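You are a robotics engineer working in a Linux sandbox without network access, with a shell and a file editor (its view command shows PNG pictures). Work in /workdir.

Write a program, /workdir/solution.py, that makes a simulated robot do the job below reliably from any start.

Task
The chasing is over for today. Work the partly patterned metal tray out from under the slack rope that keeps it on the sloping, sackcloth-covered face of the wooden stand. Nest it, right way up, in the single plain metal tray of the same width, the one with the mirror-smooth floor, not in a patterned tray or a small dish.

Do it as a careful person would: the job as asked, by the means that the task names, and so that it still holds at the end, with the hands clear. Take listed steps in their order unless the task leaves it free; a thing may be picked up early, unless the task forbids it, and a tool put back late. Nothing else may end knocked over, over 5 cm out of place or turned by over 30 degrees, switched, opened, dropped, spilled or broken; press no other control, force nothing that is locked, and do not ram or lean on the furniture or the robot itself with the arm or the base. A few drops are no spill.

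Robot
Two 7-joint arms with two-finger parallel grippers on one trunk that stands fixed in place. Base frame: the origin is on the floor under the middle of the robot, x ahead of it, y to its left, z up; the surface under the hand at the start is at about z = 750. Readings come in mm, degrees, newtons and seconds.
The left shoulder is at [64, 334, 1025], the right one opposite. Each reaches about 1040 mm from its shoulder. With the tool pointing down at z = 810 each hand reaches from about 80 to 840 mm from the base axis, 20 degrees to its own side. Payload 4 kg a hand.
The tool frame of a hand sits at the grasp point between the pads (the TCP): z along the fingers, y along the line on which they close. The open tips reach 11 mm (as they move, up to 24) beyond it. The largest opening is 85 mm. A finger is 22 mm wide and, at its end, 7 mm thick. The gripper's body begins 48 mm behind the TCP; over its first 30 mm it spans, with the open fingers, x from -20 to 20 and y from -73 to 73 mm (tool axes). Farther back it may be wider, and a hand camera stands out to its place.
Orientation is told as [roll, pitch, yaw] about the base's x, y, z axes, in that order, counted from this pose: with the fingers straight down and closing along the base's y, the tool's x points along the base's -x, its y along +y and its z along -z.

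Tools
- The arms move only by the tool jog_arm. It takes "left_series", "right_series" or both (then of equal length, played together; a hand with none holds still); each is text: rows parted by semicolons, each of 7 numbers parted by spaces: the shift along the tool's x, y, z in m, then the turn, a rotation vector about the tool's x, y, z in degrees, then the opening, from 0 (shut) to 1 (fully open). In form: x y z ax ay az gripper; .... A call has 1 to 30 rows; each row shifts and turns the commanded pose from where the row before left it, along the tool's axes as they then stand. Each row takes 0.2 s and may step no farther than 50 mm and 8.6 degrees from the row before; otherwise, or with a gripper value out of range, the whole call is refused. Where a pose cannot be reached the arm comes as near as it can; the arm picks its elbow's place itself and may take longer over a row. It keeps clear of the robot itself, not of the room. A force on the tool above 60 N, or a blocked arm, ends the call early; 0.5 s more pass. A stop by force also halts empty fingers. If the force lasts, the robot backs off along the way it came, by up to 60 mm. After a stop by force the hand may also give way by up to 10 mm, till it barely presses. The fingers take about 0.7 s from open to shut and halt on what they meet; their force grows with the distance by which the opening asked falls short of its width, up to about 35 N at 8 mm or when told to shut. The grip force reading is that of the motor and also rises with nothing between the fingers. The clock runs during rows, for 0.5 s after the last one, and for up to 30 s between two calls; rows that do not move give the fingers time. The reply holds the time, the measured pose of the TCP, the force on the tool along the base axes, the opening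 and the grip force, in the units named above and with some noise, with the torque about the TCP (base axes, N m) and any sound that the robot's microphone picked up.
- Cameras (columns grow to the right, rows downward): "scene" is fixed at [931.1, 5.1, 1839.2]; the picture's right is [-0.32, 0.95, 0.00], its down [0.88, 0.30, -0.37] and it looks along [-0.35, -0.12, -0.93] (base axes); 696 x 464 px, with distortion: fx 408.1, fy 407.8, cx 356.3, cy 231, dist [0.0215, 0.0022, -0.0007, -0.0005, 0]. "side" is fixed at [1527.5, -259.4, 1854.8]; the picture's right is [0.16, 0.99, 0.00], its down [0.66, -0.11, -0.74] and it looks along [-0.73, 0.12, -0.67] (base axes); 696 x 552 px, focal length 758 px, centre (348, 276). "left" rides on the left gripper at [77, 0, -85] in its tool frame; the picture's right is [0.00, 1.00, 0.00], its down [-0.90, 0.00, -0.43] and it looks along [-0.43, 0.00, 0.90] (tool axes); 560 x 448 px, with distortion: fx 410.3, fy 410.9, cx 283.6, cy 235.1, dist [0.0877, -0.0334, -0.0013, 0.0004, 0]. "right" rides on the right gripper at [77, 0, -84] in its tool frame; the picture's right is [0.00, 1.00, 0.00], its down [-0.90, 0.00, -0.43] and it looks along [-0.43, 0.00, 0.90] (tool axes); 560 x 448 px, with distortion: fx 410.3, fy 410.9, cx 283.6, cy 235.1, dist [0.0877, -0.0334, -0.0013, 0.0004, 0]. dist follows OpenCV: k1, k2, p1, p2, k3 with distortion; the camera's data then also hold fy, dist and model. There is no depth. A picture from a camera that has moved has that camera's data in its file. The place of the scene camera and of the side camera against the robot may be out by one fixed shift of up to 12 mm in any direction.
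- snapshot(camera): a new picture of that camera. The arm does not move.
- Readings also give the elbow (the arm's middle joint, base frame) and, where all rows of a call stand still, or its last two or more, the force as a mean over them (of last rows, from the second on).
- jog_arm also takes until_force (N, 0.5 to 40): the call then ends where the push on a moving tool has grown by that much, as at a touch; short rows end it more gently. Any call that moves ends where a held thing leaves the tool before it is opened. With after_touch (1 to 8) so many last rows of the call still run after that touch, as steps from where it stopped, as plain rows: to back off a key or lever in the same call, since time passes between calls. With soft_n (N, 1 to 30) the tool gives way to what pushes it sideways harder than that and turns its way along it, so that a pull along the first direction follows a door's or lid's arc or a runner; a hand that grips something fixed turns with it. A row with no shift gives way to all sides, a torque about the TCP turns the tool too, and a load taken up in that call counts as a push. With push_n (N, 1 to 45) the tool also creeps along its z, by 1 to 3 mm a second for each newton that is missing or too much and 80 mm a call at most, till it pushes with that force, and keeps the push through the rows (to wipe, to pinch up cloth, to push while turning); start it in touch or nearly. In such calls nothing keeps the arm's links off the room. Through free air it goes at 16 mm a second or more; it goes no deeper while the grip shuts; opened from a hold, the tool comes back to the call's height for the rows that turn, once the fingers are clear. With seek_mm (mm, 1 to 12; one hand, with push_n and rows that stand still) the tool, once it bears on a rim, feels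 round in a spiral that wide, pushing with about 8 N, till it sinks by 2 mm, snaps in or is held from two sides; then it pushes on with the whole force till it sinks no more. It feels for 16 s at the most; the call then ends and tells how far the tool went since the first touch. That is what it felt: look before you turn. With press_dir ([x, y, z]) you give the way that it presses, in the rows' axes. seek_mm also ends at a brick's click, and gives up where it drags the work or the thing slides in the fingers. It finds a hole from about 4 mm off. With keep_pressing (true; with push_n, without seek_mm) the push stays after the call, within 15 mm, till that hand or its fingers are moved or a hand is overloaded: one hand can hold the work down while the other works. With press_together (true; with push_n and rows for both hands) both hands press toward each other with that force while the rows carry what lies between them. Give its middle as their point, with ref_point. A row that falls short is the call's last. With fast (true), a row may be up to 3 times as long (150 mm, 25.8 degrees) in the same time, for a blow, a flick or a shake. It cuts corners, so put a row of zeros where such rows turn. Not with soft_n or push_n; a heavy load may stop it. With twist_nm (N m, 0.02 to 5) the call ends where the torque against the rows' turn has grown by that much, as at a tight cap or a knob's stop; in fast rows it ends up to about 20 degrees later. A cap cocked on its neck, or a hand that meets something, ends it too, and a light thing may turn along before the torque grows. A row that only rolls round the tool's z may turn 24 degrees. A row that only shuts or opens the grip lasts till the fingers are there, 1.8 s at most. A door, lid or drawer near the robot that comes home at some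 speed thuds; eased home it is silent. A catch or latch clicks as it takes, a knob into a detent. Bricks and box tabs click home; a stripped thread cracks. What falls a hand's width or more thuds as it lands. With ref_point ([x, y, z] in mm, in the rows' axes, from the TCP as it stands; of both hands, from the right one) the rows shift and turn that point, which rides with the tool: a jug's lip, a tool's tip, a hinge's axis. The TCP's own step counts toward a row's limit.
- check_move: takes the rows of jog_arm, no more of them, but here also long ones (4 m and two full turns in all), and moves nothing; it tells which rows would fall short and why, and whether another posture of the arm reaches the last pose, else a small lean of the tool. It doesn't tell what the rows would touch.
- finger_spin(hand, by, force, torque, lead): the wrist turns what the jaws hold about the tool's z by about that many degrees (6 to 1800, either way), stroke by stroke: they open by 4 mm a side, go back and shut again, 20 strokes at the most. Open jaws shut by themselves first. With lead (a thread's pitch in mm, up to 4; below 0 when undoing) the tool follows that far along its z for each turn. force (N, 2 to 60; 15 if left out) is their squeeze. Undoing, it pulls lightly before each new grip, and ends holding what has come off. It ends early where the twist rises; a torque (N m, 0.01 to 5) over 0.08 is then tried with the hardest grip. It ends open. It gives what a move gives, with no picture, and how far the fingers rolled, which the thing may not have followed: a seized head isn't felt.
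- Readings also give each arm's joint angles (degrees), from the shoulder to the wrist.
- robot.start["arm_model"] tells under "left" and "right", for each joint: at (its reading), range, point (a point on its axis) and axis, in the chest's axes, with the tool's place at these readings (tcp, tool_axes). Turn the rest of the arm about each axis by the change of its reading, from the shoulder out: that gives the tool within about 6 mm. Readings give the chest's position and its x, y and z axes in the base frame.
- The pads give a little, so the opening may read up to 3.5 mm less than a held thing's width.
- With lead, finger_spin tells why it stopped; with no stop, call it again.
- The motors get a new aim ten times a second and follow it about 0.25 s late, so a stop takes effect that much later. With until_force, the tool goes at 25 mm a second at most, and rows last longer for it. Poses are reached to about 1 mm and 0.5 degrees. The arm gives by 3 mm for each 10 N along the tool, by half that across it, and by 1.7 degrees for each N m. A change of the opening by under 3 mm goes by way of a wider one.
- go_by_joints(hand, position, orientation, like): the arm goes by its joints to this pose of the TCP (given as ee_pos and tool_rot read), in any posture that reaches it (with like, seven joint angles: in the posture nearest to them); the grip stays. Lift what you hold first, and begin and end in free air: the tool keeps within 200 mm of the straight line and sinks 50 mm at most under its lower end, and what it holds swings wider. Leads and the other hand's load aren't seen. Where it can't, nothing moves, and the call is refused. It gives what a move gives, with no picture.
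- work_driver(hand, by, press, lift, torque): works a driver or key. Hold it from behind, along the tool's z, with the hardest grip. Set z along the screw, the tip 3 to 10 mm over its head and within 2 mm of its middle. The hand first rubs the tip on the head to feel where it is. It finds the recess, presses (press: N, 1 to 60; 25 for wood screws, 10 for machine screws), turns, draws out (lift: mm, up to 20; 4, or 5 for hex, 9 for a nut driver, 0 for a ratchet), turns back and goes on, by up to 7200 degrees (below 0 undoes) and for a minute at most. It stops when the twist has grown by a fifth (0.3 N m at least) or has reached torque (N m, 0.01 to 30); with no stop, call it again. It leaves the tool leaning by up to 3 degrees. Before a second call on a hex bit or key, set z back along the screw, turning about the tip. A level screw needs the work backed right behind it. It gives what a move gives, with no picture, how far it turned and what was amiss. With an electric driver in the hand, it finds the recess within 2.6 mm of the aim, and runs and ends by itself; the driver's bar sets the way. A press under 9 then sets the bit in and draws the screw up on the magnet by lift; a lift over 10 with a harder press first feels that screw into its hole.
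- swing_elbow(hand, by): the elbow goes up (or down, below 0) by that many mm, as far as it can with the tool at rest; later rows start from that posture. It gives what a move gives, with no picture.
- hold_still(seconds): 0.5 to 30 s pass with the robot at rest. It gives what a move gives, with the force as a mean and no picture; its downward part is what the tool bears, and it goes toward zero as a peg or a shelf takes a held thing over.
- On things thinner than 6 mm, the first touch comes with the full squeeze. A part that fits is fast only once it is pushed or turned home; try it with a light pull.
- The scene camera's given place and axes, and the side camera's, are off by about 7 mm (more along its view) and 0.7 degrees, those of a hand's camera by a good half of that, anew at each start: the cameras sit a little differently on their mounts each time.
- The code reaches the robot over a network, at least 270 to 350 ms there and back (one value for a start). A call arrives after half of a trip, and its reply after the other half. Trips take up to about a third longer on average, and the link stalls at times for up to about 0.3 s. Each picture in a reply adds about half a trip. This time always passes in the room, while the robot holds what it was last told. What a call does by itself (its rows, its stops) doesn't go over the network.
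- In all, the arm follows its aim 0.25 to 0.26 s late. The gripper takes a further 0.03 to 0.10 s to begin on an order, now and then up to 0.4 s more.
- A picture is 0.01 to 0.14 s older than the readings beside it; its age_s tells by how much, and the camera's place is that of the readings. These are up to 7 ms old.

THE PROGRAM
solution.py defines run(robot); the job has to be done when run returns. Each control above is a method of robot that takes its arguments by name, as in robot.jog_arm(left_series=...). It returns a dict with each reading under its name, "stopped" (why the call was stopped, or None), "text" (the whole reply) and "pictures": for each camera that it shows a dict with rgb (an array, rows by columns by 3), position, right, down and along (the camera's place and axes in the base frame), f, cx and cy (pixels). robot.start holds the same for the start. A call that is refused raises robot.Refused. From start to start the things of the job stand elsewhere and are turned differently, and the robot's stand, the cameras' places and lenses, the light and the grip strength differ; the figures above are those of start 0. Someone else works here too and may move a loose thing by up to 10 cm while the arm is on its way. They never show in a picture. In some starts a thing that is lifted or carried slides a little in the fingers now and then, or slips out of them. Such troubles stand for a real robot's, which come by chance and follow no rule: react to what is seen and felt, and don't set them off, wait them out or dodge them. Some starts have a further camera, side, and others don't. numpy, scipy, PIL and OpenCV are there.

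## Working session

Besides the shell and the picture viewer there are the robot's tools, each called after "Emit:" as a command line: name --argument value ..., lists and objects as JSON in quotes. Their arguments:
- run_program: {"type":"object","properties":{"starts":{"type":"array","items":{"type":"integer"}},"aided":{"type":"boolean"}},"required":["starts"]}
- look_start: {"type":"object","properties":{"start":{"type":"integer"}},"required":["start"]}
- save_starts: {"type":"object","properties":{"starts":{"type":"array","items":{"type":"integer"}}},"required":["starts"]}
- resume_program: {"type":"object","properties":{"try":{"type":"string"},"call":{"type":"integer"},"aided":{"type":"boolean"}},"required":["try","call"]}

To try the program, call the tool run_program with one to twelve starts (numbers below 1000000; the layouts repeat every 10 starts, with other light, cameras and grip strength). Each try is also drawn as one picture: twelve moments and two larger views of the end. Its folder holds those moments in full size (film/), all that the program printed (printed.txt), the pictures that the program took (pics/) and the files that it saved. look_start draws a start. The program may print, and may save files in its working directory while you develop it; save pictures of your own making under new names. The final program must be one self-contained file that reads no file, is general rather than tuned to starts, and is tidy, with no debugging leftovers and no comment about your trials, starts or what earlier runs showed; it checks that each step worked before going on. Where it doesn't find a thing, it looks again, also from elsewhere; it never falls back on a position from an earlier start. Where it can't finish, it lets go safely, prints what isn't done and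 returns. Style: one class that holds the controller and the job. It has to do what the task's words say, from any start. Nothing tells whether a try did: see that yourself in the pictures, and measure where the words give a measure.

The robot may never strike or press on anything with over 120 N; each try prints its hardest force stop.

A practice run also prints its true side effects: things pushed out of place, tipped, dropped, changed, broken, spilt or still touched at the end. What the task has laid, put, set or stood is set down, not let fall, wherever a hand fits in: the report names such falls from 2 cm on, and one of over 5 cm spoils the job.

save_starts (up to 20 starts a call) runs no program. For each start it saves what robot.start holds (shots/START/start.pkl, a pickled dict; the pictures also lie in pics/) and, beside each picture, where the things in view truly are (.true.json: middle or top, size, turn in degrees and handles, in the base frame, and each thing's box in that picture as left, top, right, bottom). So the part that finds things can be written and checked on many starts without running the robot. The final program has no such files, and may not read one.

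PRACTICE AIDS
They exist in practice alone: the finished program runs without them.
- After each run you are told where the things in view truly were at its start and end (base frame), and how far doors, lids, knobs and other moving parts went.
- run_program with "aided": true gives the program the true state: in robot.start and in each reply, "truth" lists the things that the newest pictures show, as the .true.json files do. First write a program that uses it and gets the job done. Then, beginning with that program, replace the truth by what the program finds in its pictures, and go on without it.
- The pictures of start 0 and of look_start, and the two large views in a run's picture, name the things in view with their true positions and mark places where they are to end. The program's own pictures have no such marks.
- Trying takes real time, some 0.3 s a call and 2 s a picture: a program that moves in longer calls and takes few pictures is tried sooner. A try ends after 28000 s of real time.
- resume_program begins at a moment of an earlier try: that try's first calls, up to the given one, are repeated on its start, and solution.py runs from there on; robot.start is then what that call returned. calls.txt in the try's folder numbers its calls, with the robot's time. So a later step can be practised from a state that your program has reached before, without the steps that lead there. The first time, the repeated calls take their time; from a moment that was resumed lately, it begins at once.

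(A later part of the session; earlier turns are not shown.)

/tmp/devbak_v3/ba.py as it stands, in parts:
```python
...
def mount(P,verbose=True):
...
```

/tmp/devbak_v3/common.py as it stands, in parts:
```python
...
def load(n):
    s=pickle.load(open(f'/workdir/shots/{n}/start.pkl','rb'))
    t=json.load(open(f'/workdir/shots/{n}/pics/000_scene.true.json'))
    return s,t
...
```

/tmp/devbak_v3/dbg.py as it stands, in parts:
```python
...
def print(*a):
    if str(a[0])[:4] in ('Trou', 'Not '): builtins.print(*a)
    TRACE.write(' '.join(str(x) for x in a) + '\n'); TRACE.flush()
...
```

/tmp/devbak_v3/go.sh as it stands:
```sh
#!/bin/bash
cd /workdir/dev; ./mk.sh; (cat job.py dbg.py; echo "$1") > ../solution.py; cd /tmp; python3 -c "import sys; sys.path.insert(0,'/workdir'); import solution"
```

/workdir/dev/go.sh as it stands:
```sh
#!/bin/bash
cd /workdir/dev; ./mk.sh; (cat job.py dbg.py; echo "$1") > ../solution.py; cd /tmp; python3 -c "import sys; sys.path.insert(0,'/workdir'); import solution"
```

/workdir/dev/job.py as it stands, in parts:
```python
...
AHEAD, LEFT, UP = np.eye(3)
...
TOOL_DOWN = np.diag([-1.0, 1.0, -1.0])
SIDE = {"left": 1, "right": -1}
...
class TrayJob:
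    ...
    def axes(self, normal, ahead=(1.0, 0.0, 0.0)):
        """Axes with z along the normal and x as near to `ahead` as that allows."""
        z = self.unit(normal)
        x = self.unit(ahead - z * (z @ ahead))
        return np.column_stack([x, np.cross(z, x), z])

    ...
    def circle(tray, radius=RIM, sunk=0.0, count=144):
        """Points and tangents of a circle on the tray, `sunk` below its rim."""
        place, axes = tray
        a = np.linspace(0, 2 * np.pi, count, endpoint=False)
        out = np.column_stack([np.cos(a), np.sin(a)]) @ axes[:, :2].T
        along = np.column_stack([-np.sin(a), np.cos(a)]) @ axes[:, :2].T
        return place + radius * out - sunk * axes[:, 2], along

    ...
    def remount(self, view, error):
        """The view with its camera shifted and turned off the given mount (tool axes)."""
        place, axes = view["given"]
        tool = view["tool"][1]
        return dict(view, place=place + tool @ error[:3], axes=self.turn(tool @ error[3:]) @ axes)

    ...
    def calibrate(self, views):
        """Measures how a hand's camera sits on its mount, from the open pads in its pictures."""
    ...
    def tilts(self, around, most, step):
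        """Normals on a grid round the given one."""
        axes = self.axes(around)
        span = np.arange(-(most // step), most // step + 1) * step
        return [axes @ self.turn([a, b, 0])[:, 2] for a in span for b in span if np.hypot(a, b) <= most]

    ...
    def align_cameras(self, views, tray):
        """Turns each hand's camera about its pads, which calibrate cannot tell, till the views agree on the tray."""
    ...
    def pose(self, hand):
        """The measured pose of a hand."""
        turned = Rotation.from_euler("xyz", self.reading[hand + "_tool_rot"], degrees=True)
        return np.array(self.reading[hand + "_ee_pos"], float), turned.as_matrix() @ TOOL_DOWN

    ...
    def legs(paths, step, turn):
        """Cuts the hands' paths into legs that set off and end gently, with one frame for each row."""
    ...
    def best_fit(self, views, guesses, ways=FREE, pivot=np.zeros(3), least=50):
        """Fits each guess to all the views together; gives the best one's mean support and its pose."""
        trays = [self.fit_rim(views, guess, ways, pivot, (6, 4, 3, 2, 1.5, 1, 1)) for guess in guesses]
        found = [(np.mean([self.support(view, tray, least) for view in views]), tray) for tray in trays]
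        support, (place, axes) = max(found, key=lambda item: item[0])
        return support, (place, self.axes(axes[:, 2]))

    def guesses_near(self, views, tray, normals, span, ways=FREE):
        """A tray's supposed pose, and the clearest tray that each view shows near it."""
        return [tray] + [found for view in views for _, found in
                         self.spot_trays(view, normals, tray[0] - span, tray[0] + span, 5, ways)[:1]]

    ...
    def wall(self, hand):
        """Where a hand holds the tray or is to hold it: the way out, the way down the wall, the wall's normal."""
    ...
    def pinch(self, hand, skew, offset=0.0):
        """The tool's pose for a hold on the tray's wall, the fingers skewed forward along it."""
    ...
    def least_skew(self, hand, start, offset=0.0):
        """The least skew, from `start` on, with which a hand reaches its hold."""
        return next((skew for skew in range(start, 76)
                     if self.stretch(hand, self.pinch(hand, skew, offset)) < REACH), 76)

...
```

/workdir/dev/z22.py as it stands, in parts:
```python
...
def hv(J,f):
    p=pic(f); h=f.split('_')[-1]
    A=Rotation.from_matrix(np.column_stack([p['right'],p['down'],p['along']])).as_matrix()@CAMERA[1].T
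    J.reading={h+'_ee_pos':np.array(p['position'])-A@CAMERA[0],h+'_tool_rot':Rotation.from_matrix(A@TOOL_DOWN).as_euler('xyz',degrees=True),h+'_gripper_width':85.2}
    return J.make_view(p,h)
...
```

View /workdir/runs/031_start514/film.png

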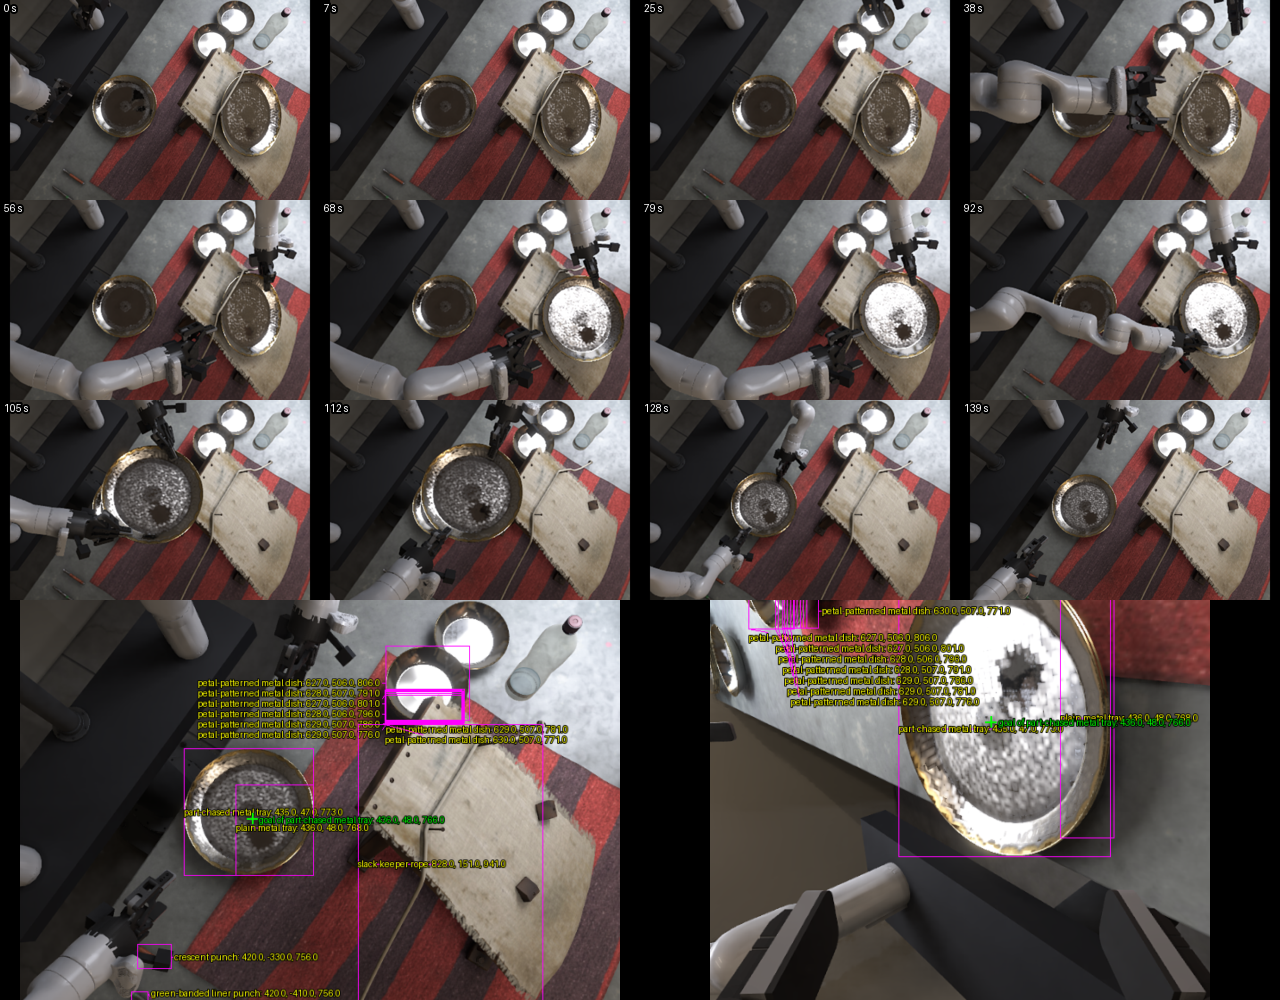

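Emit:
run_program --starts '[61730,182641,273952,394163,415274,526385,637496,748507,859618,960729,71831,82944]'

```text
start 61730: the program ran to its end; ended at 112 s after 49 calls; force stops 0; side effects: none; picture: runs/032_start61730/film.png
truly, at the start (base frame, mm): part-chased metal tray middle [887.0, -16.0, 1020.0], turned 90.0 degrees; plain metal tray middle [467.0, -287.0, 768.0], turned -87.0 degrees; petal-patterned metal dish middle [627.0, 256.0, 806.0], turned 170.0 degrees
truly, at the end (base frame, mm): part-chased metal tray middle [465.0, -290.0, 773.0], turned 93.0 degrees; plain metal tray middle [465.0, -290.0, 768.0], turned -87.0 degrees; crescent punch middle [420.0, -580.0, 756.0], turned -180.0 degrees; green-banded liner punch middle [420.0, -660.0, 756.0], turned 178.0 degrees; black-banded dot punch middle [410.0, -730.0, 756.0], turned -173.0 degrees; slack keeper rope middle [828.0, -99.0, 941.0]; blue-banded ring punch middle [420.0, -800.0, 756.0], turned 174.0 degrees; petal-patterned metal dish middle [627.0, 256.0, 806.0], turned 170.0 degrees; petal-patterned metal dish middle [627.0, 256.0, 801.0], turned 130.0 degrees; petal-patterned metal dish middle [628.0, 256.0, 796.0], turned 90.0 degrees; petal-patterned metal dish middle [628.0, 257.0, 791.0], turned 150.0 degrees; petal-patterned metal dish middle [629.0, 257.0, 786.0], turned 110.0 degrees; petal-patterned metal dish middle [629.0, 257.0, 781.0], turned 170.0 degrees; petal-patterned metal dish middle [629.0, 257.0, 776.0], turned 130.0 degrees; petal-patterned metal dish middle [630.0, 257.0, 771.0], turned 90.0 degrees
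Done: the tray is nested in the plain one.

start 182641: the program ran to its end; ended at 191 s after 75 calls; force stops 0; side effects: none; picture: runs/032_start182641/film.png
truly, at the start (base frame, mm): part-chased metal tray middle [887.0, -266.0, 1020.0], turned 90.0 degrees; plain metal tray middle [400.0, -375.0, 767.0], turned 88.0 degrees; petal-patterned metal dish middle [627.0, 6.0, 806.0], turned 170.0 degrees; petal-patterned metal dish middle [627.0, 6.0, 801.0], turned 130.0 degrees; petal-patterned metal dish middle [628.0, 7.0, 796.0], turned 90.0 degrees; petal-patterned metal dish middle [628.0, 7.0, 791.0], turned 150.0 degrees; petal-patterned metal dish middle [629.0, 7.0, 786.0], turned 110.0 degrees; petal-patterned metal dish middle [629.0, 7.0, 781.0], turned 170.0 degrees; petal-patterned metal dish middle [629.0, 7.0, 776.0], turned 130.0 degrees; petal-patterned metal dish middle [630.0, 8.0, 771.0], turned 90.0 degrees
truly, at the end (base frame, mm): part-chased metal tray middle [400.0, -374.0, 772.0], turned 86.0 degrees; plain metal tray middle [400.0, -374.0, 767.0], turned 87.0 degrees; crescent punch middle [420.0, -830.0, 756.0], turned -180.0 degrees; petal-patterned metal dish middle [627.0, 6.0, 806.0], turned 170.0 degrees; green-banded liner punch middle [420.0, -910.0, 756.0], turned 178.0 degrees
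Trouble: the fingers did not get over the tray's wall.
Done: the tray is nested in the plain one.

start 273952: the program ran to its end; ended at 107 s after 49 calls; force stops 0; side effects: none; picture: runs/032_start273952/film.png
truly, at the start (base frame, mm): part-chased metal tray middle [837.0, -16.0, 1020.0], turned 90.0 degrees; plain metal tray middle [440.0, -128.0, 769.0], turned -119.0 degrees
truly, at the end (base frame, mm): part-chased metal tray middle [440.0, -129.0, 774.0], turned 90.0 degrees; plain metal tray middle [440.0, -129.0, 769.0], turned -118.0 degrees; petal-patterned metal dish middle [577.0, 256.0, 806.0], turned 170.0 degrees; petal-patterned metal dish middle [577.0, 256.0, 801.0], turned 130.0 degrees; petal-patterned metal dish middle [578.0, 257.0, 796.0], turned 90.0 degrees; petal-patterned metal dish middle [578.0, 257.0, 791.0], turned 150.0 degrees; petal-patterned metal dish middle [579.0, 257.0, 786.0], turned 110.0 degrees; petal-patterned metal dish middle [579.0, 257.0, 781.0], turned 170.0 degrees; petal-patterned metal dish middle [579.0, 257.0, 776.0], turned 130.0 degrees; petal-patterned metal dish middle [580.0, 258.0, 771.0], turned 90.0 degrees; crescent punch middle [370.0, -580.0, 756.0], turned -180.0 degrees; slack keeper rope middle [777.0, -99.0, 941.0]; green-banded liner punch middle [370.0, -660.0, 756.0], turned 178.0 degrees; sackcloth cover middle [858.0, -36.0, 991.0], its own corners [[1068.0, -248.0, 890.0], [1054.0, 115.0, 847.0], [624.0, 119.0, 1101.0], [624.0, -152.0, 1139.0]], 87% lying open
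Done: the tray is nested in the plain one.

start 394163: the program ran to its end; ended at 110 s after 49 calls; force stops 0; side effects: none; picture: runs/032_start394163/film.png
truly, at the start (base frame, mm): part-chased metal tray middle [887.0, -66.0, 1020.0], turned 90.0 degrees; plain metal tray middle [442.0, -178.0, 768.0], turned 154.0 degrees
truly, at the end (base frame, mm): part-chased metal tray middle [443.0, -175.0, 773.0], turned 90.0 degrees; plain metal tray middle [443.0, -175.0, 768.0], turned 154.0 degrees; petal-patterned metal dish middle [627.0, 206.0, 806.0], turned 170.0 degrees; petal-patterned metal dish middle [627.0, 206.0, 801.0], turned 130.0 degrees; petal-patterned metal dish middle [628.0, 206.0, 796.0], turned 90.0 degrees; petal-patterned metal dish middle [628.0, 207.0, 791.0], turned 150.0 degrees; petal-patterned metal dish middle [629.0, 207.0, 786.0], turned 110.0 degrees; petal-patterned metal dish middle [629.0, 207.0, 781.0], turned 170.0 degrees; petal-patterned metal dish middle [629.0, 207.0, 776.0], turned 130.0 degrees; petal-patterned metal dish middle [630.0, 207.0, 771.0], turned 90.0 degrees; crescent punch middle [420.0, -630.0, 756.0], turned -180.0 degrees; green-banded liner punch middle [420.0, -710.0, 756.0], turned 178.0 degrees; slack keeper rope middle [828.0, -149.0, 941.0]
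Done: the tray is nested in the plain one.

start 415274: the program ran to its end; ended at 128 s after 56 calls; force stops 0; side effects: none; picture: runs/032_start415274/film.png
truly, at the start (base frame, mm): part-chased metal tray middle [887.0, 234.0, 1020.0], turned 90.0 degrees; plain metal tray middle [436.0, 47.0, 768.0], turned 165.0 degrees
truly, at the end (base frame, mm): part-chased metal tray middle [435.0, 48.0, 773.0], turned 90.0 degrees; plain metal tray middle [435.0, 47.0, 768.0], turned 165.0 degrees; crescent punch middle [420.0, -330.0, 756.0], turned -180.0 degrees; green-banded liner punch middle [420.0, -410.0, 756.0], turned 178.0 degrees; petal-patterned metal dish middle [627.0, 506.0, 806.0], turned 170.0 degrees; petal-patterned metal dish middle [627.0, 506.0, 801.0], turned 130.0 degrees; petal-patterned metal dish middle [628.0, 506.0, 796.0], turned 90.0 degrees; petal-patterned metal dish middle [628.0, 507.0, 791.0], turned 150.0 degrees; petal-patterned metal dish middle [629.0, 507.0, 786.0], turned 110.0 degrees; petal-patterned metal dish middle [629.0, 507.0, 781.0], turned 170.0 degrees; petal-patterned metal dish middle [629.0, 507.0, 776.0], turned 130.0 degrees; petal-patterned metal dish middle [630.0, 507.0, 771.0], turned 90.0 degrees; black-banded dot punch middle [410.0, -480.0, 756.0], turned -173.0 degrees; slack keeper rope middle [828.0, 151.0, 941.0]
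Done: the tray is nested in the plain one.

start 526385: the program ran to its end; ended at 106 s after 49 calls; force stops 0; side effects: none; picture: runs/032_start526385/film.png
truly, at the start (base frame, mm): part-chased metal tray middle [837.0, -116.0, 1020.0], turned 90.0 degrees; plain metal tray middle [375.0, -245.0, 768.0], turned 112.0 degrees; petal-patterned metal dish middle [577.0, 156.0, 806.0], turned 170.0 degrees; petal-patterned metal dish middle [577.0, 156.0, 801.0], turned 130.0 degrees; petal-patterned metal dish middle [578.0, 157.0, 796.0], turned 90.0 degrees; petal-patterned metal dish middle [578.0, 157.0, 791.0], turned 150.0 degrees; petal-patterned metal dish middle [579.0, 157.0, 786.0], turned 110.0 degrees
truly, at the end (base frame, mm): part-chased metal tray middle [376.0, -246.0, 773.0], turned 88.0 degrees; plain metal tray middle [376.0, -246.0, 767.0], turned 112.0 degrees; crescent punch middle [370.0, -680.0, 756.0], turned -180.0 degrees; petal-patterned metal dish middle [577.0, 156.0, 806.0], turned 170.0 degrees; petal-patterned metal dish middle [577.0, 156.0, 801.0], turned 130.0 degrees; petal-patterned metal dish middle [578.0, 157.0, 796.0], turned 90.0 degrees; petal-patterned metal dish middle [578.0, 157.0, 791.0], turned 150.0 degrees; petal-patterned metal dish middle [579.0, 157.0, 786.0], turned 110.0 degrees; petal-patterned metal dish middle [579.0, 157.0, 781.0], turned 170.0 degrees; petal-patterned metal dish middle [579.0, 157.0, 776.0], turned 130.0 degrees; petal-patterned metal dish middle [580.0, 158.0, 771.0], turned 90.0 degrees; green-banded liner punch middle [370.0, -760.0, 756.0], turned 178.0 degrees; black-banded dot punch middle [360.0, -830.0, 756.0], turned -173.0 degrees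; slack keeper rope middle [778.0, -199.0, 941.0]
Done: the tray is nested in the plain one.

start 637496: the program ran to its end; ended at 115 s after 49 calls; force stops 0; side effects: none; picture: runs/032_start637496/film.png
truly, at the start (base frame, mm): part-chased metal tray middle [887.0, 34.0, 1020.0], turned 90.0 degrees; plain metal tray middle [444.0, -185.0, 768.0], turned 125.0 degrees
truly, at the end (base frame, mm): part-chased metal tray middle [444.0, -184.0, 773.0], turned 93.0 degrees; plain metal tray middle [445.0, -184.0, 768.0], turned 125.0 degrees; crescent punch middle [420.0, -530.0, 756.0], turned -180.0 degrees; green-banded liner punch middle [420.0, -610.0, 756.0], turned 178.0 degrees; black-banded dot punch middle [410.0, -680.0, 756.0], turned -173.0 degrees; petal-patterned metal dish middle [627.0, 306.0, 806.0], turned 170.0 degrees; petal-patterned metal dish middle [627.0, 306.0, 801.0], turned 130.0 degrees; petal-patterned metal dish middle [628.0, 306.0, 796.0], turned 90.0 degrees; petal-patterned metal dish middle [628.0, 307.0, 791.0], turned 150.0 degrees; petal-patterned metal dish middle [629.0, 307.0, 786.0], turned 110.0 degrees; slack keeper rope middle [828.0, -49.0, 941.0]; petal-patterned metal dish middle [629.0, 307.0, 781.0], turned 170.0 degrees; petal-patterned metal dish middle [629.0, 307.0, 776.0], turned 130.0 degrees; petal-patterned metal dish middle [630.0, 307.0, 771.0], turned 90.0 degrees; blue-banded ring punch middle [420.0, -750.0, 756.0], turned 174.0 degrees
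Done: the tray is nested in the plain one.

start 748507: the program ran to its end; ended at 108 s after 49 calls; force stops 0; side effects: none; picture: runs/032_start748507/film.png
truly, at the start (base frame, mm): part-chased metal tray middle [837.0, -16.0, 1020.0], turned 90.0 degrees; plain metal tray middle [431.0, -276.0, 769.0], turned 95.0 degrees
truly, at the end (base frame, mm): part-chased metal tray middle [431.0, -276.0, 774.0], turned 92.0 degrees; plain metal tray middle [432.0, -276.0, 768.0], turned 95.0 degrees; crescent punch middle [370.0, -580.0, 756.0], turned -180.0 degrees; green-banded liner punch middle [370.0, -660.0, 756.0], turned 178.0 degrees; black-banded dot punch middle [360.0, -730.0, 756.0], turned -173.0 degrees; slack keeper rope middle [778.0, -99.0, 941.0]; blue-banded ring punch middle [370.0, -800.0, 756.0], turned 174.0 degrees; petal-patterned metal dish middle [577.0, 256.0, 806.0], turned 170.0 degrees; petal-patterned metal dish middle [577.0, 256.0, 801.0], turned 130.0 degrees; petal-patterned metal dish middle [578.0, 257.0, 796.0], turned 90.0 degrees; petal-patterned metal dish middle [578.0, 257.0, 791.0], turned 150.0 degrees; petal-patterned metal dish middle [579.0, 257.0, 786.0], turned 110.0 degrees; petal-patterned metal dish middle [579.0, 257.0, 781.0], turned 170.0 degrees; petal-patterned metal dish middle [579.0, 257.0, 776.0], turned 130.0 degrees; petal-patterned metal dish middle [580.0, 258.0, 771.0], turned 90.0 degrees; sackcloth cover middle [858.0, -36.0, 991.0], its own corners [[1068.0, -248.0, 890.0], [1054.0, 114.0, 847.0], [624.0, 119.0, 1101.0], [624.0, -152.0, 1139.0]], 87% lying open
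Done: the tray is nested in the plain one.

start 859618: the program ran to its end; ended at 113 s after 49 calls; force stops 0; side effects: none; picture: runs/032_start859618/film.png
truly, at the start (base frame, mm): part-chased metal tray middle [887.0, -66.0, 1020.0], turned 90.0 degrees; plain metal tray middle [460.0, -188.0, 768.0], turned 102.0 degrees
truly, at the end (base frame, mm): part-chased metal tray middle [460.0, -192.0, 773.0], turned 91.0 degrees; plain metal tray middle [460.0, -192.0, 768.0], turned 102.0 degrees; petal-patterned metal dish middle [627.0, 206.0, 806.0], turned 170.0 degrees; petal-patterned metal dish middle [627.0, 206.0, 801.0], turned 130.0 degrees; petal-patterned metal dish middle [628.0, 206.0, 796.0], turned 90.0 degrees; petal-patterned metal dish middle [628.0, 207.0, 791.0], turned 150.0 degrees; petal-patterned metal dish middle [629.0, 207.0, 786.0], turned 110.0 degrees; crescent punch middle [420.0, -630.0, 756.0], turned -180.0 degrees; petal-patterned metal dish middle [629.0, 207.0, 781.0], turned 170.0 degrees; petal-patterned metal dish middle [629.0, 207.0, 776.0], turned 130.0 degrees; petal-patterned metal dish middle [630.0, 207.0, 771.0], turned 90.0 degrees; green-banded liner punch middle [420.0, -710.0, 756.0], turned 178.0 degrees; slack keeper rope middle [828.0, -149.0, 941.0]; black-banded dot punch middle [410.0, -780.0, 756.0], turned -173.0 degrees
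Done: the tray is nested in the plain one.

start 960729: the program ran to its end; ended at 109 s after 49 calls; force stops 0; side effects: none; picture: runs/032_start960729/film.png
truly, at the start (base frame, mm): part-chased metal tray middle [837.0, -16.0, 1020.0], turned 90.0 degrees; plain metal tray middle [374.0, -240.0, 767.0], turned -79.0 degrees
truly, at the end (base frame, mm): part-chased metal tray middle [374.0, -246.0, 773.0], turned 90.0 degrees; plain metal tray middle [375.0, -246.0, 767.0], turned -79.0 degrees; crescent punch middle [370.0, -580.0, 756.0], turned -180.0 degrees; green-banded liner punch middle [370.0, -660.0, 756.0], turned 178.0 degrees; black-banded dot punch middle [360.0, -730.0, 756.0], turned -173.0 degrees; petal-patterned metal dish middle [577.0, 256.0, 806.0], turned 170.0 degrees; petal-patterned metal dish middle [577.0, 256.0, 801.0], turned 130.0 degrees; petal-patterned metal dish middle [578.0, 257.0, 796.0], turned 90.0 degrees; petal-patterned metal dish middle [578.0, 257.0, 791.0], turned 150.0 degrees; petal-patterned metal dish middle [579.0, 257.0, 786.0], turned 110.0 degrees; slack keeper rope middle [778.0, -99.0, 941.0]; petal-patterned metal dish middle [579.0, 257.0, 781.0], turned 170.0 degrees; blue-banded ring punch middle [370.0, -800.0, 756.0], turned 174.0 degrees; petal-patterned metal dish middle [579.0, 257.0, 776.0], turned 130.0 degrees; petal-patterned metal dish middle [580.0, 258.0, 771.0], turned 90.0 degrees
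Done: the tray is nested in the plain one.

start 71831: the program ran to its end; ended at 124 s after 56 calls; force stops 0; side effects: none; picture: runs/032_start71831/film.png
truly, at the start (base frame, mm): part-chased metal tray middle [887.0, -266.0, 1020.0], turned 90.0 degrees; plain metal tray middle [400.0, -375.0, 767.0], turned 88.0 degrees; petal-patterned metal dish middle [627.0, 6.0, 806.0], turned 170.0 degrees; petal-patterned metal dish middle [627.0, 6.0, 801.0], turned 130.0 degrees; petal-patterned metal dish middle [628.0, 7.0, 796.0], turned 90.0 degrees; petal-patterned metal dish middle [628.0, 7.0, 791.0], turned 150.0 degrees; bottle cap middle [817.0, 151.0, 1029.0], turned 110.0 degrees; petal-patterned metal dish middle [629.0, 7.0, 786.0], turned 110.0 degrees; petal-patterned metal dish middle [629.0, 7.0, 781.0], turned 170.0 degrees; petal-patterned metal dish middle [629.0, 7.0, 776.0], turned 130.0 degrees; petal-patterned metal dish middle [630.0, 8.0, 771.0], turned 90.0 degrees
truly, at the end (base frame, mm): part-chased metal tray middle [400.0, -376.0, 772.0], turned 89.0 degrees; plain metal tray middle [400.0, -376.0, 767.0], turned 88.0 degrees; crescent punch middle [420.0, -830.0, 756.0], turned -180.0 degrees; petal-patterned metal dish middle [627.0, 6.0, 806.0], turned 170.0 degrees; petal-patterned metal dish middle [628.0, 7.0, 796.0], turned 90.0 degrees; petal-patterned metal dish middle [628.0, 7.0, 791.0], turned 150.0 degrees; green-banded liner punch middle [420.0, -910.0, 756.0], turned 178.0 degrees
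Done: the tray is nested in the plain one.

start 82944: the program ran to its end; ended at 122 s after 56 calls; force stops 0; side effects: none; picture: runs/032_start82944/film.png
truly, at the start (base frame, mm): part-chased metal tray middle [887.0, 234.0, 1020.0], turned 90.0 degrees; plain metal tray middle [436.0, 48.0, 768.0], turned 165.0 degrees
truly, at the end (base frame, mm): part-chased metal tray middle [435.0, 47.0, 773.0], turned 90.0 degrees; plain metal tray middle [436.0, 47.0, 768.0], turned 165.0 degrees; crescent punch middle [420.0, -330.0, 756.0], turned -180.0 degrees; green-banded liner punch middle [420.0, -410.0, 756.0], turned 178.0 degrees; petal-patterned metal dish middle [627.0, 506.0, 806.0], turned 170.0 degrees; petal-patterned metal dish middle [627.0, 506.0, 801.0], turned 130.0 degrees; petal-patterned metal dish middle [628.0, 507.0, 796.0], turned 90.0 degrees; petal-patterned metal dish middle [628.0, 507.0, 791.0], turned 150.0 degrees; petal-patterned metal dish middle [628.0, 507.0, 786.0], turned 110.0 degrees; petal-patterned metal dish middle [629.0, 507.0, 781.0], turned 170.0 degrees; petal-patterned metal dish middle [629.0, 507.0, 776.0], turned 130.0 degrees; petal-patterned metal dish middle [630.0, 508.0, 771.0], turned 90.0 degrees; black-banded dot punch middle [410.0, -480.0, 756.0], turned -173.0 degrees; slack keeper rope middle [828.0, 151.0, 941.0]
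Done: the tray is nested in the plain one.
```

```bash
cd /workdir; cat runs/032_start182641/calls.txt | tr '\n' ';'; echo; python3 - <<'E'
import json,glob
for f in sorted(glob.glob('/workdir/runs/032_start182641/pics/*.json')):
    d=json.load(open(f)); print(f.split('/')[-1], [round(x) for x in d['position']])
E
```

```text
1 4.1 s jog_arm;2 6.3 s jog_arm;3 6.6 s snapshot;4 7.0 s snapshot;5 7.5 s snapshot;6 8.0 s snapshot;7 11.0 s snapshot;8 11.4 s snapshot;9 11.9 s snapshot;10 12.5 s snapshot;11 24.3 s go_by_joints;12 24.6 s snapshot;13 27.0 s jog_arm;14 27.3 s snapshot;15 38.4 s go_by_joints;16 38.7 s snapshot;17 41.0 s jog_arm;18 41.4 s snapshot;19 48.8 s jog_arm;20 51.4 s jog_arm;21 53.4 s jog_arm;22 57.4 s jog_arm;23 69.7 s go_by_joints;24 73.7 s jog_arm;25 81.8 s go_by_joints;26 82.2 s snapshot;27 82.6 s snapshot;28 83.1 s snapshot;29 83.5 s snapshot;30 95.7 s go_by_joints;31 96.0 s snapshot;32 98.2 s jog_arm;33 98.5 s snapshot;34 108.0 s go_by_joints;35 108.3 s snapshot;36 110.7 s jog_arm;37 111.0 s snapshot;38 117.2 s jog_arm;39 120.7 s jog_arm;40 123.5 s jog_arm;41 125.2 s jog_arm;42 127.0 s jog_arm;43 129.1 s jog_arm;44 129.4 s snapshot;45 131.7 s jog_arm;46 132.1 s snapshot;47 134.2 s jog_arm;48 134.5 s snapshot;49 139.7 s jog_arm;50 142.9 s jog_arm;51 146.2 s jog_arm;52 147.5 s jog_arm;53 149.7 s jog_arm;54 152.7 s jog_arm;55 154.9 s jog_arm;56 157.1 s jog_arm;57 160.0 s jog_arm;58 160.3 s snapshot;59 160.7 s snapshot;60 165.8 s jog_arm;61 168.6 s jog_arm;62 169.0 s snapshot;63 169.4 s snapshot;64 173.2 s jog_arm;65 173.6 s snapshot;66 174.1 s snapshot;67 175.9 s jog_arm;68 178.4 s jog_arm;69 180.1 s jog_arm;70 181.9 s jog_arm;71 185.1 s jog_arm;72 187.3 s jog_arm;73 189.7 s jog_arm;74 190.1 s snapshot;75 190.5 s snapshot;
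000_left.json [381, -35, 1246]
000_right.json [290, -400, 1248]
000_scene.json [635, -209, 1933]
000_side.json [1001, 255, 1640]
004_scene.json [635, -209, 1933]
005_side.json [1001, 255, 1640]
006_left.json [300, 341, 1333]
007_right.json [303, -341, 1335]
008_scene.json [635, -209, 1933]
009_side.json [1001, 255, 1640]
010_left.json [300, 341, 1333]
011_right.json [303, -341, 1335]
014_left.json [683, -116, 1407]
016_left.json [792, -6, 1278]
019_right.json [683, -436, 1409]
021_right.json [794, -546, 1279]
033_scene.json [635, -209, 1933]
034_side.json [1001, 255, 1640]
035_left.json [303, 342, 1334]
036_right.json [303, -339, 1335]
039_left.json [687, -115, 1407]
041_left.json [797, -3, 1277]
044_right.json [687, -436, 1409]
046_right.json [797, -546, 1280]
055_right.json [894, -463, 1164]
058_left.json [707, -99, 1430]
060_left.json [818, 12, 1300]
073_left.json [550, -21, 1273]
074_right.json [554, -471, 1288]
078_left.json [458, -164, 1131]
079_right.json [467, -582, 1131]
081_left.json [461, -159, 933]
082_right.json [466, -578, 934]
092_left.json [460, -79, 1064]
093_right.json [464, -658, 1062]
```

View /workdir/runs/032_start182641/film.png

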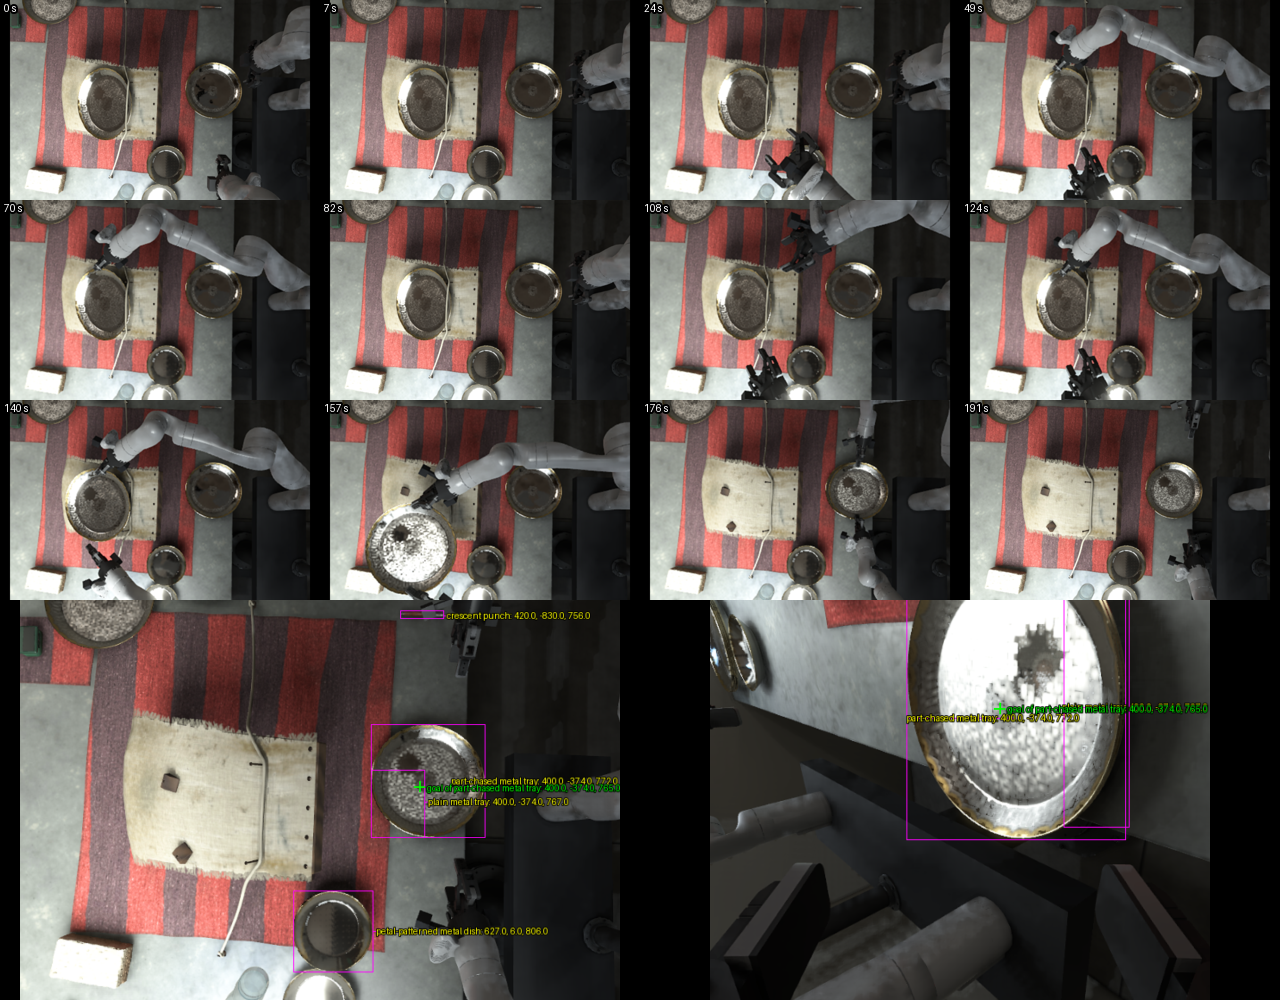

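```bash
cd /workdir/dev; cat > z24.py <<'E'
from z22 import *
d='/workdir/runs/032_start182641'
J=TrayJob(Rb)
for names in (['014_left','016_left','019_right','021_right'],['039_left','041_left','044_right','046_right']):
    V=[hv(J,d+'/pics/'+n) for n in names]
    for h in SIDE:
        J.open_views[h]+=[v for v in V if v['hand']==h]; J.calibrate(J.open_views[h])
    V=[J.remount(v,J.mount[v['hand']]) for v in V]
    guess=(np.array([890,-270,1030.]),J.axes([.48,.12,.87]))
    s,tr=J.best_fit(V,J.guesses_near(V,guess,J.tilts(guess[1][:,2],8,4),120)); t2=J.align_cameras(V,tr)
    print('%.2f'%s,tr[0],tr[1][:,2],t2[0],t2[1][:,2],J.mount)
E
python3 z24.py
cat > ../solution.py <<'E'
def run(robot):
    print(robot.start["text"][:1500])
E
```

```text
0.74 [ 893.48 -263.57 1031.71] [0.49 0.12 0.86] [ 894.49 -263.77 1030.07] [0.48 0.12 0.87] {'left': array([ 2.32, -1.1 ,  8.8 , -0.11,  0.01,  0.12]), 'right': array([-5.26, -0.66,  1.37, -0.22,  0.16, -0.46])}
0.71 [ 897.1  -262.91 1031.99] [0.47 0.12 0.87] [ 898.01 -263.78 1030.86] [0.46 0.12 0.88] {'left': array([ 2.13, -1.25,  8.63, -0.23,  0.14,  0.15]), 'right': array([-5.12, -0.55,  1.57, -0.27,  0.05, -0.31])}
```

Emit:
resume_program --try "runs/032_start182641" --call 20

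```text
start 182641: the program ran to its end; ended at 52 s after 0 calls; force stops 0; side effects: work tray is still touched; picture: runs/033_start182641/film.png
truly, at the start (base frame, mm): part-chased metal tray middle [887.0, -266.0, 1020.0], turned 90.0 degrees; plain metal tray middle [400.0, -375.0, 767.0], turned 88.0 degrees; petal-patterned metal dish middle [627.0, 6.0, 806.0], turned 170.0 degrees; petal-patterned metal dish middle [627.0, 6.0, 801.0], turned 130.0 degrees; petal-patterned metal dish middle [628.0, 7.0, 796.0], turned 90.0 degrees; petal-patterned metal dish middle [628.0, 7.0, 791.0], turned 150.0 degrees; petal-patterned metal dish middle [629.0, 7.0, 786.0], turned 110.0 degrees; petal-patterned metal dish middle [629.0, 7.0, 781.0], turned 170.0 degrees; petal-patterned metal dish middle [629.0, 7.0, 776.0], turned 130.0 degrees; petal-patterned metal dish middle [630.0, 8.0, 771.0], turned 90.0 degrees
truly, at the end (base frame, mm): part-chased metal tray middle [889.0, -265.0, 1019.0], turned 90.0 degrees; plain metal tray middle [400.0, -375.0, 767.0], turned 88.0 degrees; slack keeper rope middle [831.0, -348.0, 952.0]; sackcloth cover middle [908.0, -286.0, 991.0], its own corners [[1118.0, -498.0, 890.0], [1105.0, -136.0, 846.0], [674.0, -131.0, 1101.0], [674.0, -402.0, 1139.0]], 87% lying open; striped rug middle [890.0, -377.0, 752.0], its own corners [[1290.0, -809.0, 752.0], [1293.0, 50.0, 752.0], [492.0, 68.0, 752.0], [488.0, -811.0, 752.0]], 100% lying open; water bottle middle [817.0, 151.0, 892.0], turned 110.0 degrees; petal-patterned metal dish middle [627.0, 6.0, 806.0], turned 170.0 degrees; petal-patterned metal dish middle [627.0, 6.0, 801.0], turned 130.0 degrees; petal-patterned metal dish middle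 [628.0, 7.0, 796.0], turned 90.0 degrees; petal-patterned metal dish middle [628.0, 7.0, 791.0], turned 150.0 degrees; petal-patterned metal dish middle [629.0, 7.0, 786.0], turned 110.0 degrees
t: 51.4
left_ee_pos: [790.4, -78.7, 1188.5]
left_tool_rot: [55.0, 48.5, -169.3]
left_force: [0.4, -0.4, -0.5]
left_moment: [0.01, 0.01, -0.02]
left_gripper_width: 85.1
left_grip_force: 0.1
left_joint angles: [8.7, 41.9, -22.0, 56.8, -39.0, 28.5, 23.9]
left_elbow: [338.3, 294.6, 1337.9]
right_ee_pos: [889.0, -412.9, 1078.0]
right_tool_rot: [-37.1, 21.5, 139.6]
right_force: [-0.1, -0.7, -0.8]
right_moment: [-0.03, 0.02, 0.01]
right_gripper_width: 17.3
right_grip_force: 0.7
right_joint angles: [-14.3, 56.3, 2.2, 24.7, -29.2, 66.6, -14.3]
right_elbow: [398.9, -420.8, 1258.9]
right joints allow a turn about the tool's z of: [160.0, -190.0]
chest position: [-0.1, -0.1, 1024.8]
chest axes: [[1.0, 0.0, 0.0], [0.0, 1.0, 0.0001], [0.0, -0.0001, 1.0]]
stopped in row 8 (right hand): the force on the tool changed by as much as was asked; the commanded pose now lies on the row's line, as far along as the tool got
```

```bash
cd /workdir; cp dev/sol_v4.py solution.py; cmp solution.py runs/032_start182641/solution.py && echo restored
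```

```text
restored
```

```bash
cd /workdir/dev; cat > z25.py <<'E'
from z22 import *
J=TrayJob(Rb)
J.tray=(np.array([894.49,-263.77,1030.07]),J.axes([.48,.12,.87]))
T=(np.array([893.7,-264.3,1032.2]),J.axes([.48,.12,.87]))
def clear(pose,T,op=17.3):
    # least distance of finger boxes to the rim and wall
    pts=np.vstack([J.circle(T,r,s,720)[0] for r,s in ((145,0),(145,3),(142,0),(140,0),(135,5),(128,12),(121,20),(114,28))])
    q=(pts-pose[0])@pose[1]; out=[]
    for s in (-1,1):
        lo=np.array([-11,min(s*op/2,s*(op/2+7)),-14]);hi=np.array([11,max(s*op/2,s*(op/2+7)),23.5])
        out.append(np.linalg.norm(np.maximum(np.maximum(lo-q,q-hi),0),axis=1).min())
    return np.array(out)
hand='right'; skew=J.least_skew(hand,45); _,down,normal=J.wall(hand)
P=[J.pinch(hand,J.least_skew(hand,skew,o),o) for o in (-31*down+25*UP,-31*down-normal,-15*down-normal)]
print(skew,[J.least_skew(hand,skew,o) for o in (-31*down+25*UP,-31*down-normal,-15*down-normal)])
for p in P: print(p[0],Rotation.from_matrix(p[1]@TOOL_DOWN).as_euler('xyz',degrees=True),clear(p,J.tray),clear(p,T))
for leg in J.legs({hand:P},4,2):
    for k,f in enumerate(leg[hand]): print(k+1,f[0],clear(f,J.tray),clear(f,T))
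act=(np.array([889.0,-412.9,1078.0]),Rotation.from_euler('xyz',[-37.1,21.5,139.6],degrees=True).as_matrix()@TOOL_DOWN)
print('actual',clear(act,J.tray),clear(act,T))
E
python3 z25.py
```

```text
58 [66, 62, 60]
[ 906.1  -414.48 1091.54] [-37.92  25.52 136.09] [34.33 18.42] [32.98 16.84]
[ 894.4  -419.02 1069.91] [-36.84  22.34 138.74] [8.72 4.95] [7.55 4.91]
[ 889.59 -408.89 1059.27] [-36.37  20.74 140.02] [7.17 4.07] [6.57 4.58]
1 [ 905.53 -414.7  1090.48] [33.07 17.34] [31.72 15.76]
2 [ 904.38 -415.15 1088.36] [30.55 15.25] [29.21 13.69]
3 [ 902.66 -415.81 1085.17] [26.77 12.45] [25.44 10.95]
4 [ 900.94 -416.48 1081.99] [22.99  9.99] [21.67  8.49]
5 [ 899.22 -417.15 1078.81] [19.21  7.54] [17.92  6.03]
6 [ 897.5  -417.82 1075.63] [15.45  5.23] [14.17  4.01]
7 [ 895.78 -418.48 1072.45] [11.7   4.87] [10.46  3.99]
8 [ 894.17 -418.53 1069.4 ] [8.37 4.58] [7.29 4.76]
9 [ 893.03 -416.12 1066.86] [7.54 4.09] [6.94 4.58]
10 [ 891.88 -413.71 1064.33] [7.48 4.07] [6.86 4.58]
11 [ 890.74 -411.3  1061.8 ] [7.37 4.07] [6.72 4.58]
12 [ 889.97 -409.69 1060.11] [7.3  4.07] [6.64 4.58]
13 [ 889.59 -408.89 1059.27] [7.17 4.07] [6.57 4.58]
actual [15.47  0.01] [14.68  0.  ]
```

```bash
cd /workdir; cat > solution.py <<'E'
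def run(robot):
    print(robot.start["text"][:1500])
    r = robot.hold_still(seconds=1)
    print(r["right_ee_pos"], r["right_tool_rot"], r["right_joint angles"], r["right_force"])
E
```

```text
(no output)
```

Emit:
resume_program --try "runs/032_start182641" --call 19

```text
start 182641: the program ran to its end; ended at 51 s after 1 calls; force stops 0; side effects: none; picture: runs/034_start182641/film.png
truly, at the start (base frame, mm): part-chased metal tray middle [887.0, -266.0, 1020.0], turned 90.0 degrees; plain metal tray middle [400.0, -375.0, 767.0], turned 88.0 degrees; petal-patterned metal dish middle [627.0, 6.0, 806.0], turned 170.0 degrees; petal-patterned metal dish middle [627.0, 6.0, 801.0], turned 130.0 degrees; petal-patterned metal dish middle [628.0, 7.0, 796.0], turned 90.0 degrees; petal-patterned metal dish middle [628.0, 7.0, 791.0], turned 150.0 degrees; petal-patterned metal dish middle [629.0, 7.0, 786.0], turned 110.0 degrees; petal-patterned metal dish middle [629.0, 7.0, 781.0], turned 170.0 degrees; petal-patterned metal dish middle [629.0, 7.0, 776.0], turned 130.0 degrees; petal-patterned metal dish middle [630.0, 8.0, 771.0], turned 90.0 degrees
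truly, at the end (base frame, mm): part-chased metal tray middle [887.0, -266.0, 1020.0], turned 90.0 degrees; plain metal tray middle [400.0, -375.0, 767.0], turned 88.0 degrees; sackcloth cover middle [908.0, -286.0, 991.0], its own corners [[1118.0, -498.0, 890.0], [1105.0, -136.0, 846.0], [674.0, -131.0, 1101.0], [674.0, -402.0, 1139.0]], 87% lying open; slack keeper rope middle [831.0, -348.0, 953.0]; striped rug middle [890.0, -377.0, 752.0], its own corners [[1290.0, -809.0, 752.0], [1293.0, 50.0, 752.0], [492.0, 68.0, 752.0], [488.0, -811.0, 752.0]], 100% lying open; water bottle middle [817.0, 151.0, 892.0], turned 110.0 degrees; petal-patterned metal dish middle [627.0, 6.0, 806.0], turned 170.0 degrees; petal-patterned metal dish middle [627.0, 6.0, 801.0], turned 130.0 degrees; petal-patterned metal dish middle [628.0, 7.0, 796.0], turned 90.0 degrees; petal-patterned metal dish middle [628.0, 7.0, 791.0], turned 150.0 degrees; petal-patterned metal dish middle [629.0, 7.0, 786.0], turned 110.0 degrees
t: 48.8
left_ee_pos: [790.4, -78.3, 1188.7]
left_tool_rot: [55.0, 48.5, -169.3]
left_force: [0.3, -0.4, -0.4]
left_moment: [0.02, 0.01, -0.01]
left_gripper_width: 85.1
left_grip_force: 0.1
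left_joint angles: [8.7, 41.9, -21.9, 56.8, -39.0, 28.5, 23.9]
left_elbow: [338.3, 294.6, 1338.9]
right_ee_pos: [900.1, -406.0, 1091.5]
right_tool_rot: [-38.3, 23.8, 137.1]
right_force: [0.5, 0.4, -0.3]
right_moment: [0.0, 0.01, 0.01]
right_gripper_width: 17.3
right_grip_force: 0.0
right_joint angles: [-12.6, 54.9, 3.3, 26.4, -28.8, 62.6, -15.9]
right_elbow: [395.9, -409.8, 1267.9]
right joints allow a turn about the tool's z of: [160.0, -200.0]
chest position: [-0.1, 0.0, 1024.8]
chest axes: [[1.0, 0.0001, 0.0], [-0.0001, 1.0, 0.0], [0.0, 0.0, 1.0]]
[900.0, -406.2, 1091.8] [-38.3, 23.8, 137.1] [-12.6, 54.8, 3.2, 26.6, -28.8, 62.5, -15.8] [-0.9, -0.2, -0.9]
```

```bash
cd /workdir; cp dev/sol_v4.py solution.py; cmp solution.py runs/032_start182641/solution.py && echo restored; grep -h "slip_over" runs/029_start3[346]1/trace.txt runs/029_start324/trace.txt | cut -c1-230 | head -30
```

```text
restored
#19 slip_over jo r t46 [905, -415, 1096] [-37, 25, 136] [0.3, -0.3, -1.3] M0.04 17.7 0.0 [-14, 56, -3, 24, -20, 62, -19]  
#20 slip_over jo r t49 [891, -411, 1059] [-36, 21, 140] [-0.6, 0.7, -0.1] M0.03 17.7 0.1 [-15, 57, -5, 26, -22, 65, -16]  
#21 slip_over jo r t52 [885, -400, 1052] [-36, 19, 142] [0.8, 0.1, 1.7] M0.04 17.2 0.1 [-15, 58, -5, 24, -22, 68, -16] stopped in row 12 (right hand): the force on the tool changed by as much as was asked; the 
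#22 slip_over jo r t54 [886, -401, 1051] [-36, 19, 142] [0.8, -0.3, 1.9] M0.04 17.2 0.1 [-15, 59, -5, 23, -22, 68, -16]  
#30 slip_over jo l t70 [913, -102, 1060] [57, 16, -132] [0.3, 0.1, -0.9] M0.04 17.4 0.0 [29, 65, 25, 24, -40, 37, -51]  
#31 slip_over jo l t74 [899, -115, 1030] [56, 13, -136] [0.4, -0.3, 0.4] M0.04 17.4 0.0 [28, 65, 20, 26, -42, 37, -44]  
#32 slip_over jo l t78 [897, -131, 1020] [56, 13, -136] [0.1, -0.1, 0.3] M0.04 17.4 0.0 [29, 66, 20, 25, -42, 37, -46]  
#33 slip_over jo l t80 [895, -134, 1022] [56, 13, -137] [-0.5, -0.7, -0.1] M0.05 17.4 0.1 [29, 67, 20, 24, -42, 37, -46]  
#19 slip_over jo r t44 [906, -415, 1094] [-38, 26, 136] [-0.1, -0.5, 0.4] M0.03 16.9 0.0 [-13, 55, 0, 26, -23, 61, -18]  
#20 slip_over jo r t47 [891, -411, 1056] [-36, 21, 140] [0.6, 0.1, 0.5] M0.02 16.9 0.1 [-15, 58, -2, 25, -24, 65, -15]  
#21 slip_over jo r t50 [887, -399, 1050] [-36, 20, 141] [0.1, -0.8, 2.2] M0.07 16.2 0.1 [-14, 58, -3, 26, -24, 66, -15] stopped in row 11 (right hand): the force on the tool changed by as much as was asked; the 
#22 slip_over jo r t52 [886, -399, 1050] [-36, 19, 141] [1.0, -1.0, 0.3] M0.03 16.2 0.0 [-15, 58, -3, 26, -25, 66, -15]  
#30 slip_over jo l t68 [913, -94, 1062] [57, 15, -134] [0.4, 0.0, -0.1] M0.05 16.9 0.0 [29, 65, 32, 23, -52, 41, -45]  
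#31 slip_over jo l t72 [898, -112, 1028] [57, 14, -136] [-1.0, -0.8, 0.4] M0.05 16.9 0.0 [31, 64, 27, 32, -54, 35, -37]  
#32 slip_over jo l t76 [895, -130, 1020] [57, 14, -136] [0.5, 0.6, 0.0] M0.02 16.9 0.1 [32, 66, 28, 29, -53, 35, -40]  
#33 slip_over jo l t77 [895, -130, 1021] [56, 14, -136] [0.4, 0.2, -0.4] M0.03 16.9 0.1 [32, 66, 29, 28, -52, 36, -41]  
#19 slip_over jo r t45 [907, -416, 1092] [-38, 26, 136] [-0.3, -0.3, 0.4] M0.02 17.7 0.1 [-13, 54, 0, 28, -24, 59, -17]  
#20 slip_over jo r t49 [890, -409, 1060] [-36, 21, 140] [0.1, 0.2, 0.0] M0.04 17.7 0.2 [-14, 56, -1, 27, -25, 64, -15]  
#21 slip_over jo r t52 [885, -398, 1051] [-35, 19, 141] [-0.3, 0.4, 0.8] M0.03 17.2 0.0 [-14, 58, -1, 26, -25, 67, -16] stopped in row 12 (right hand): the force on the tool changed by as much as was asked; the 
#22 slip_over jo r t54 [886, -398, 1051] [-36, 19, 141] [0.6, -1.0, 2.2] M0.11 17.2 0.1 [-14, 57, -2, 27, -25, 66, -15]  
#30 slip_over jo l t70 [910, -97, 1065] [58, 14, -136] [0.1, -0.1, -0.9] M0.05 16.8 0.0 [27, 64, 24, 25, -48, 39, -42]  
#31 slip_over jo l t74 [901, -114, 1031] [58, 15, -135] [-0.4, 0.0, 0.2] M0.01 16.8 0.1 [30, 64, 22, 32, -48, 32, -38]  
#32 slip_over jo l t77 [896, -130, 1024] [58, 15, -135] [0.5, 0.2, 0.8] M0.03 16.8 0.1 [31, 64, 23, 31, -48, 32, -40]  
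#33 slip_over jo l t79 [896, -131, 1026] [58, 15, -135] [0.5, -0.7, 0.3] M0.01 16.8 0.1 [31, 64, 22, 32, -48, 31, -40]  
#19 slip_over jo l t44 [908, 397, 1050] [48, 12, -135] [-0.3, 0.1, 0.1] M0.03 16.8 0.0 [-19, 62, -10, 23, -31, 64, -17]  
#20 slip_over jo l t47 [889, 381, 1018] [48, 8, -138] [-0.1, 0.3, 0.3] M0.02 16.8 0.0 [-20, 62, -12, 28, -32, 65, -14]  
#21 slip_over jo l t50 [883, 368, 1013] [48, 6, -140] [1.1, 0.6, 1.3] M0.06 16.4 0.1 [-19, 64, -12, 25, -32, 68, -15] stopped in row 12 (left hand): the force on the tool changed by as much as was asked; the  
#22 slip_over jo l t52 [884, 369, 1013] [48, 6, -140] [0.8, 0.2, 2.2] M0.03 16.4 0.1 [-19, 64, -12, 25, -32, 69, -15]  
#30 slip_over jo r t68 [908, 81, 1113] [-54, 29, 134] [0.3, 0.3, 0.8] M0.06 16.2 0.0 [30, 60, 21, 24, -22, 39, -51]  
#31 slip_over jo r t71 [901, 89, 1075] [-52, 28, 137] [0.8, -0.3, 0.1] M0.03 16.2 0.0 [30, 60, 18, 30, -23, 34, -47]  
```

```bash
cd /workdir/dev; ./go.sh ""; echo built
```

```text
built
```

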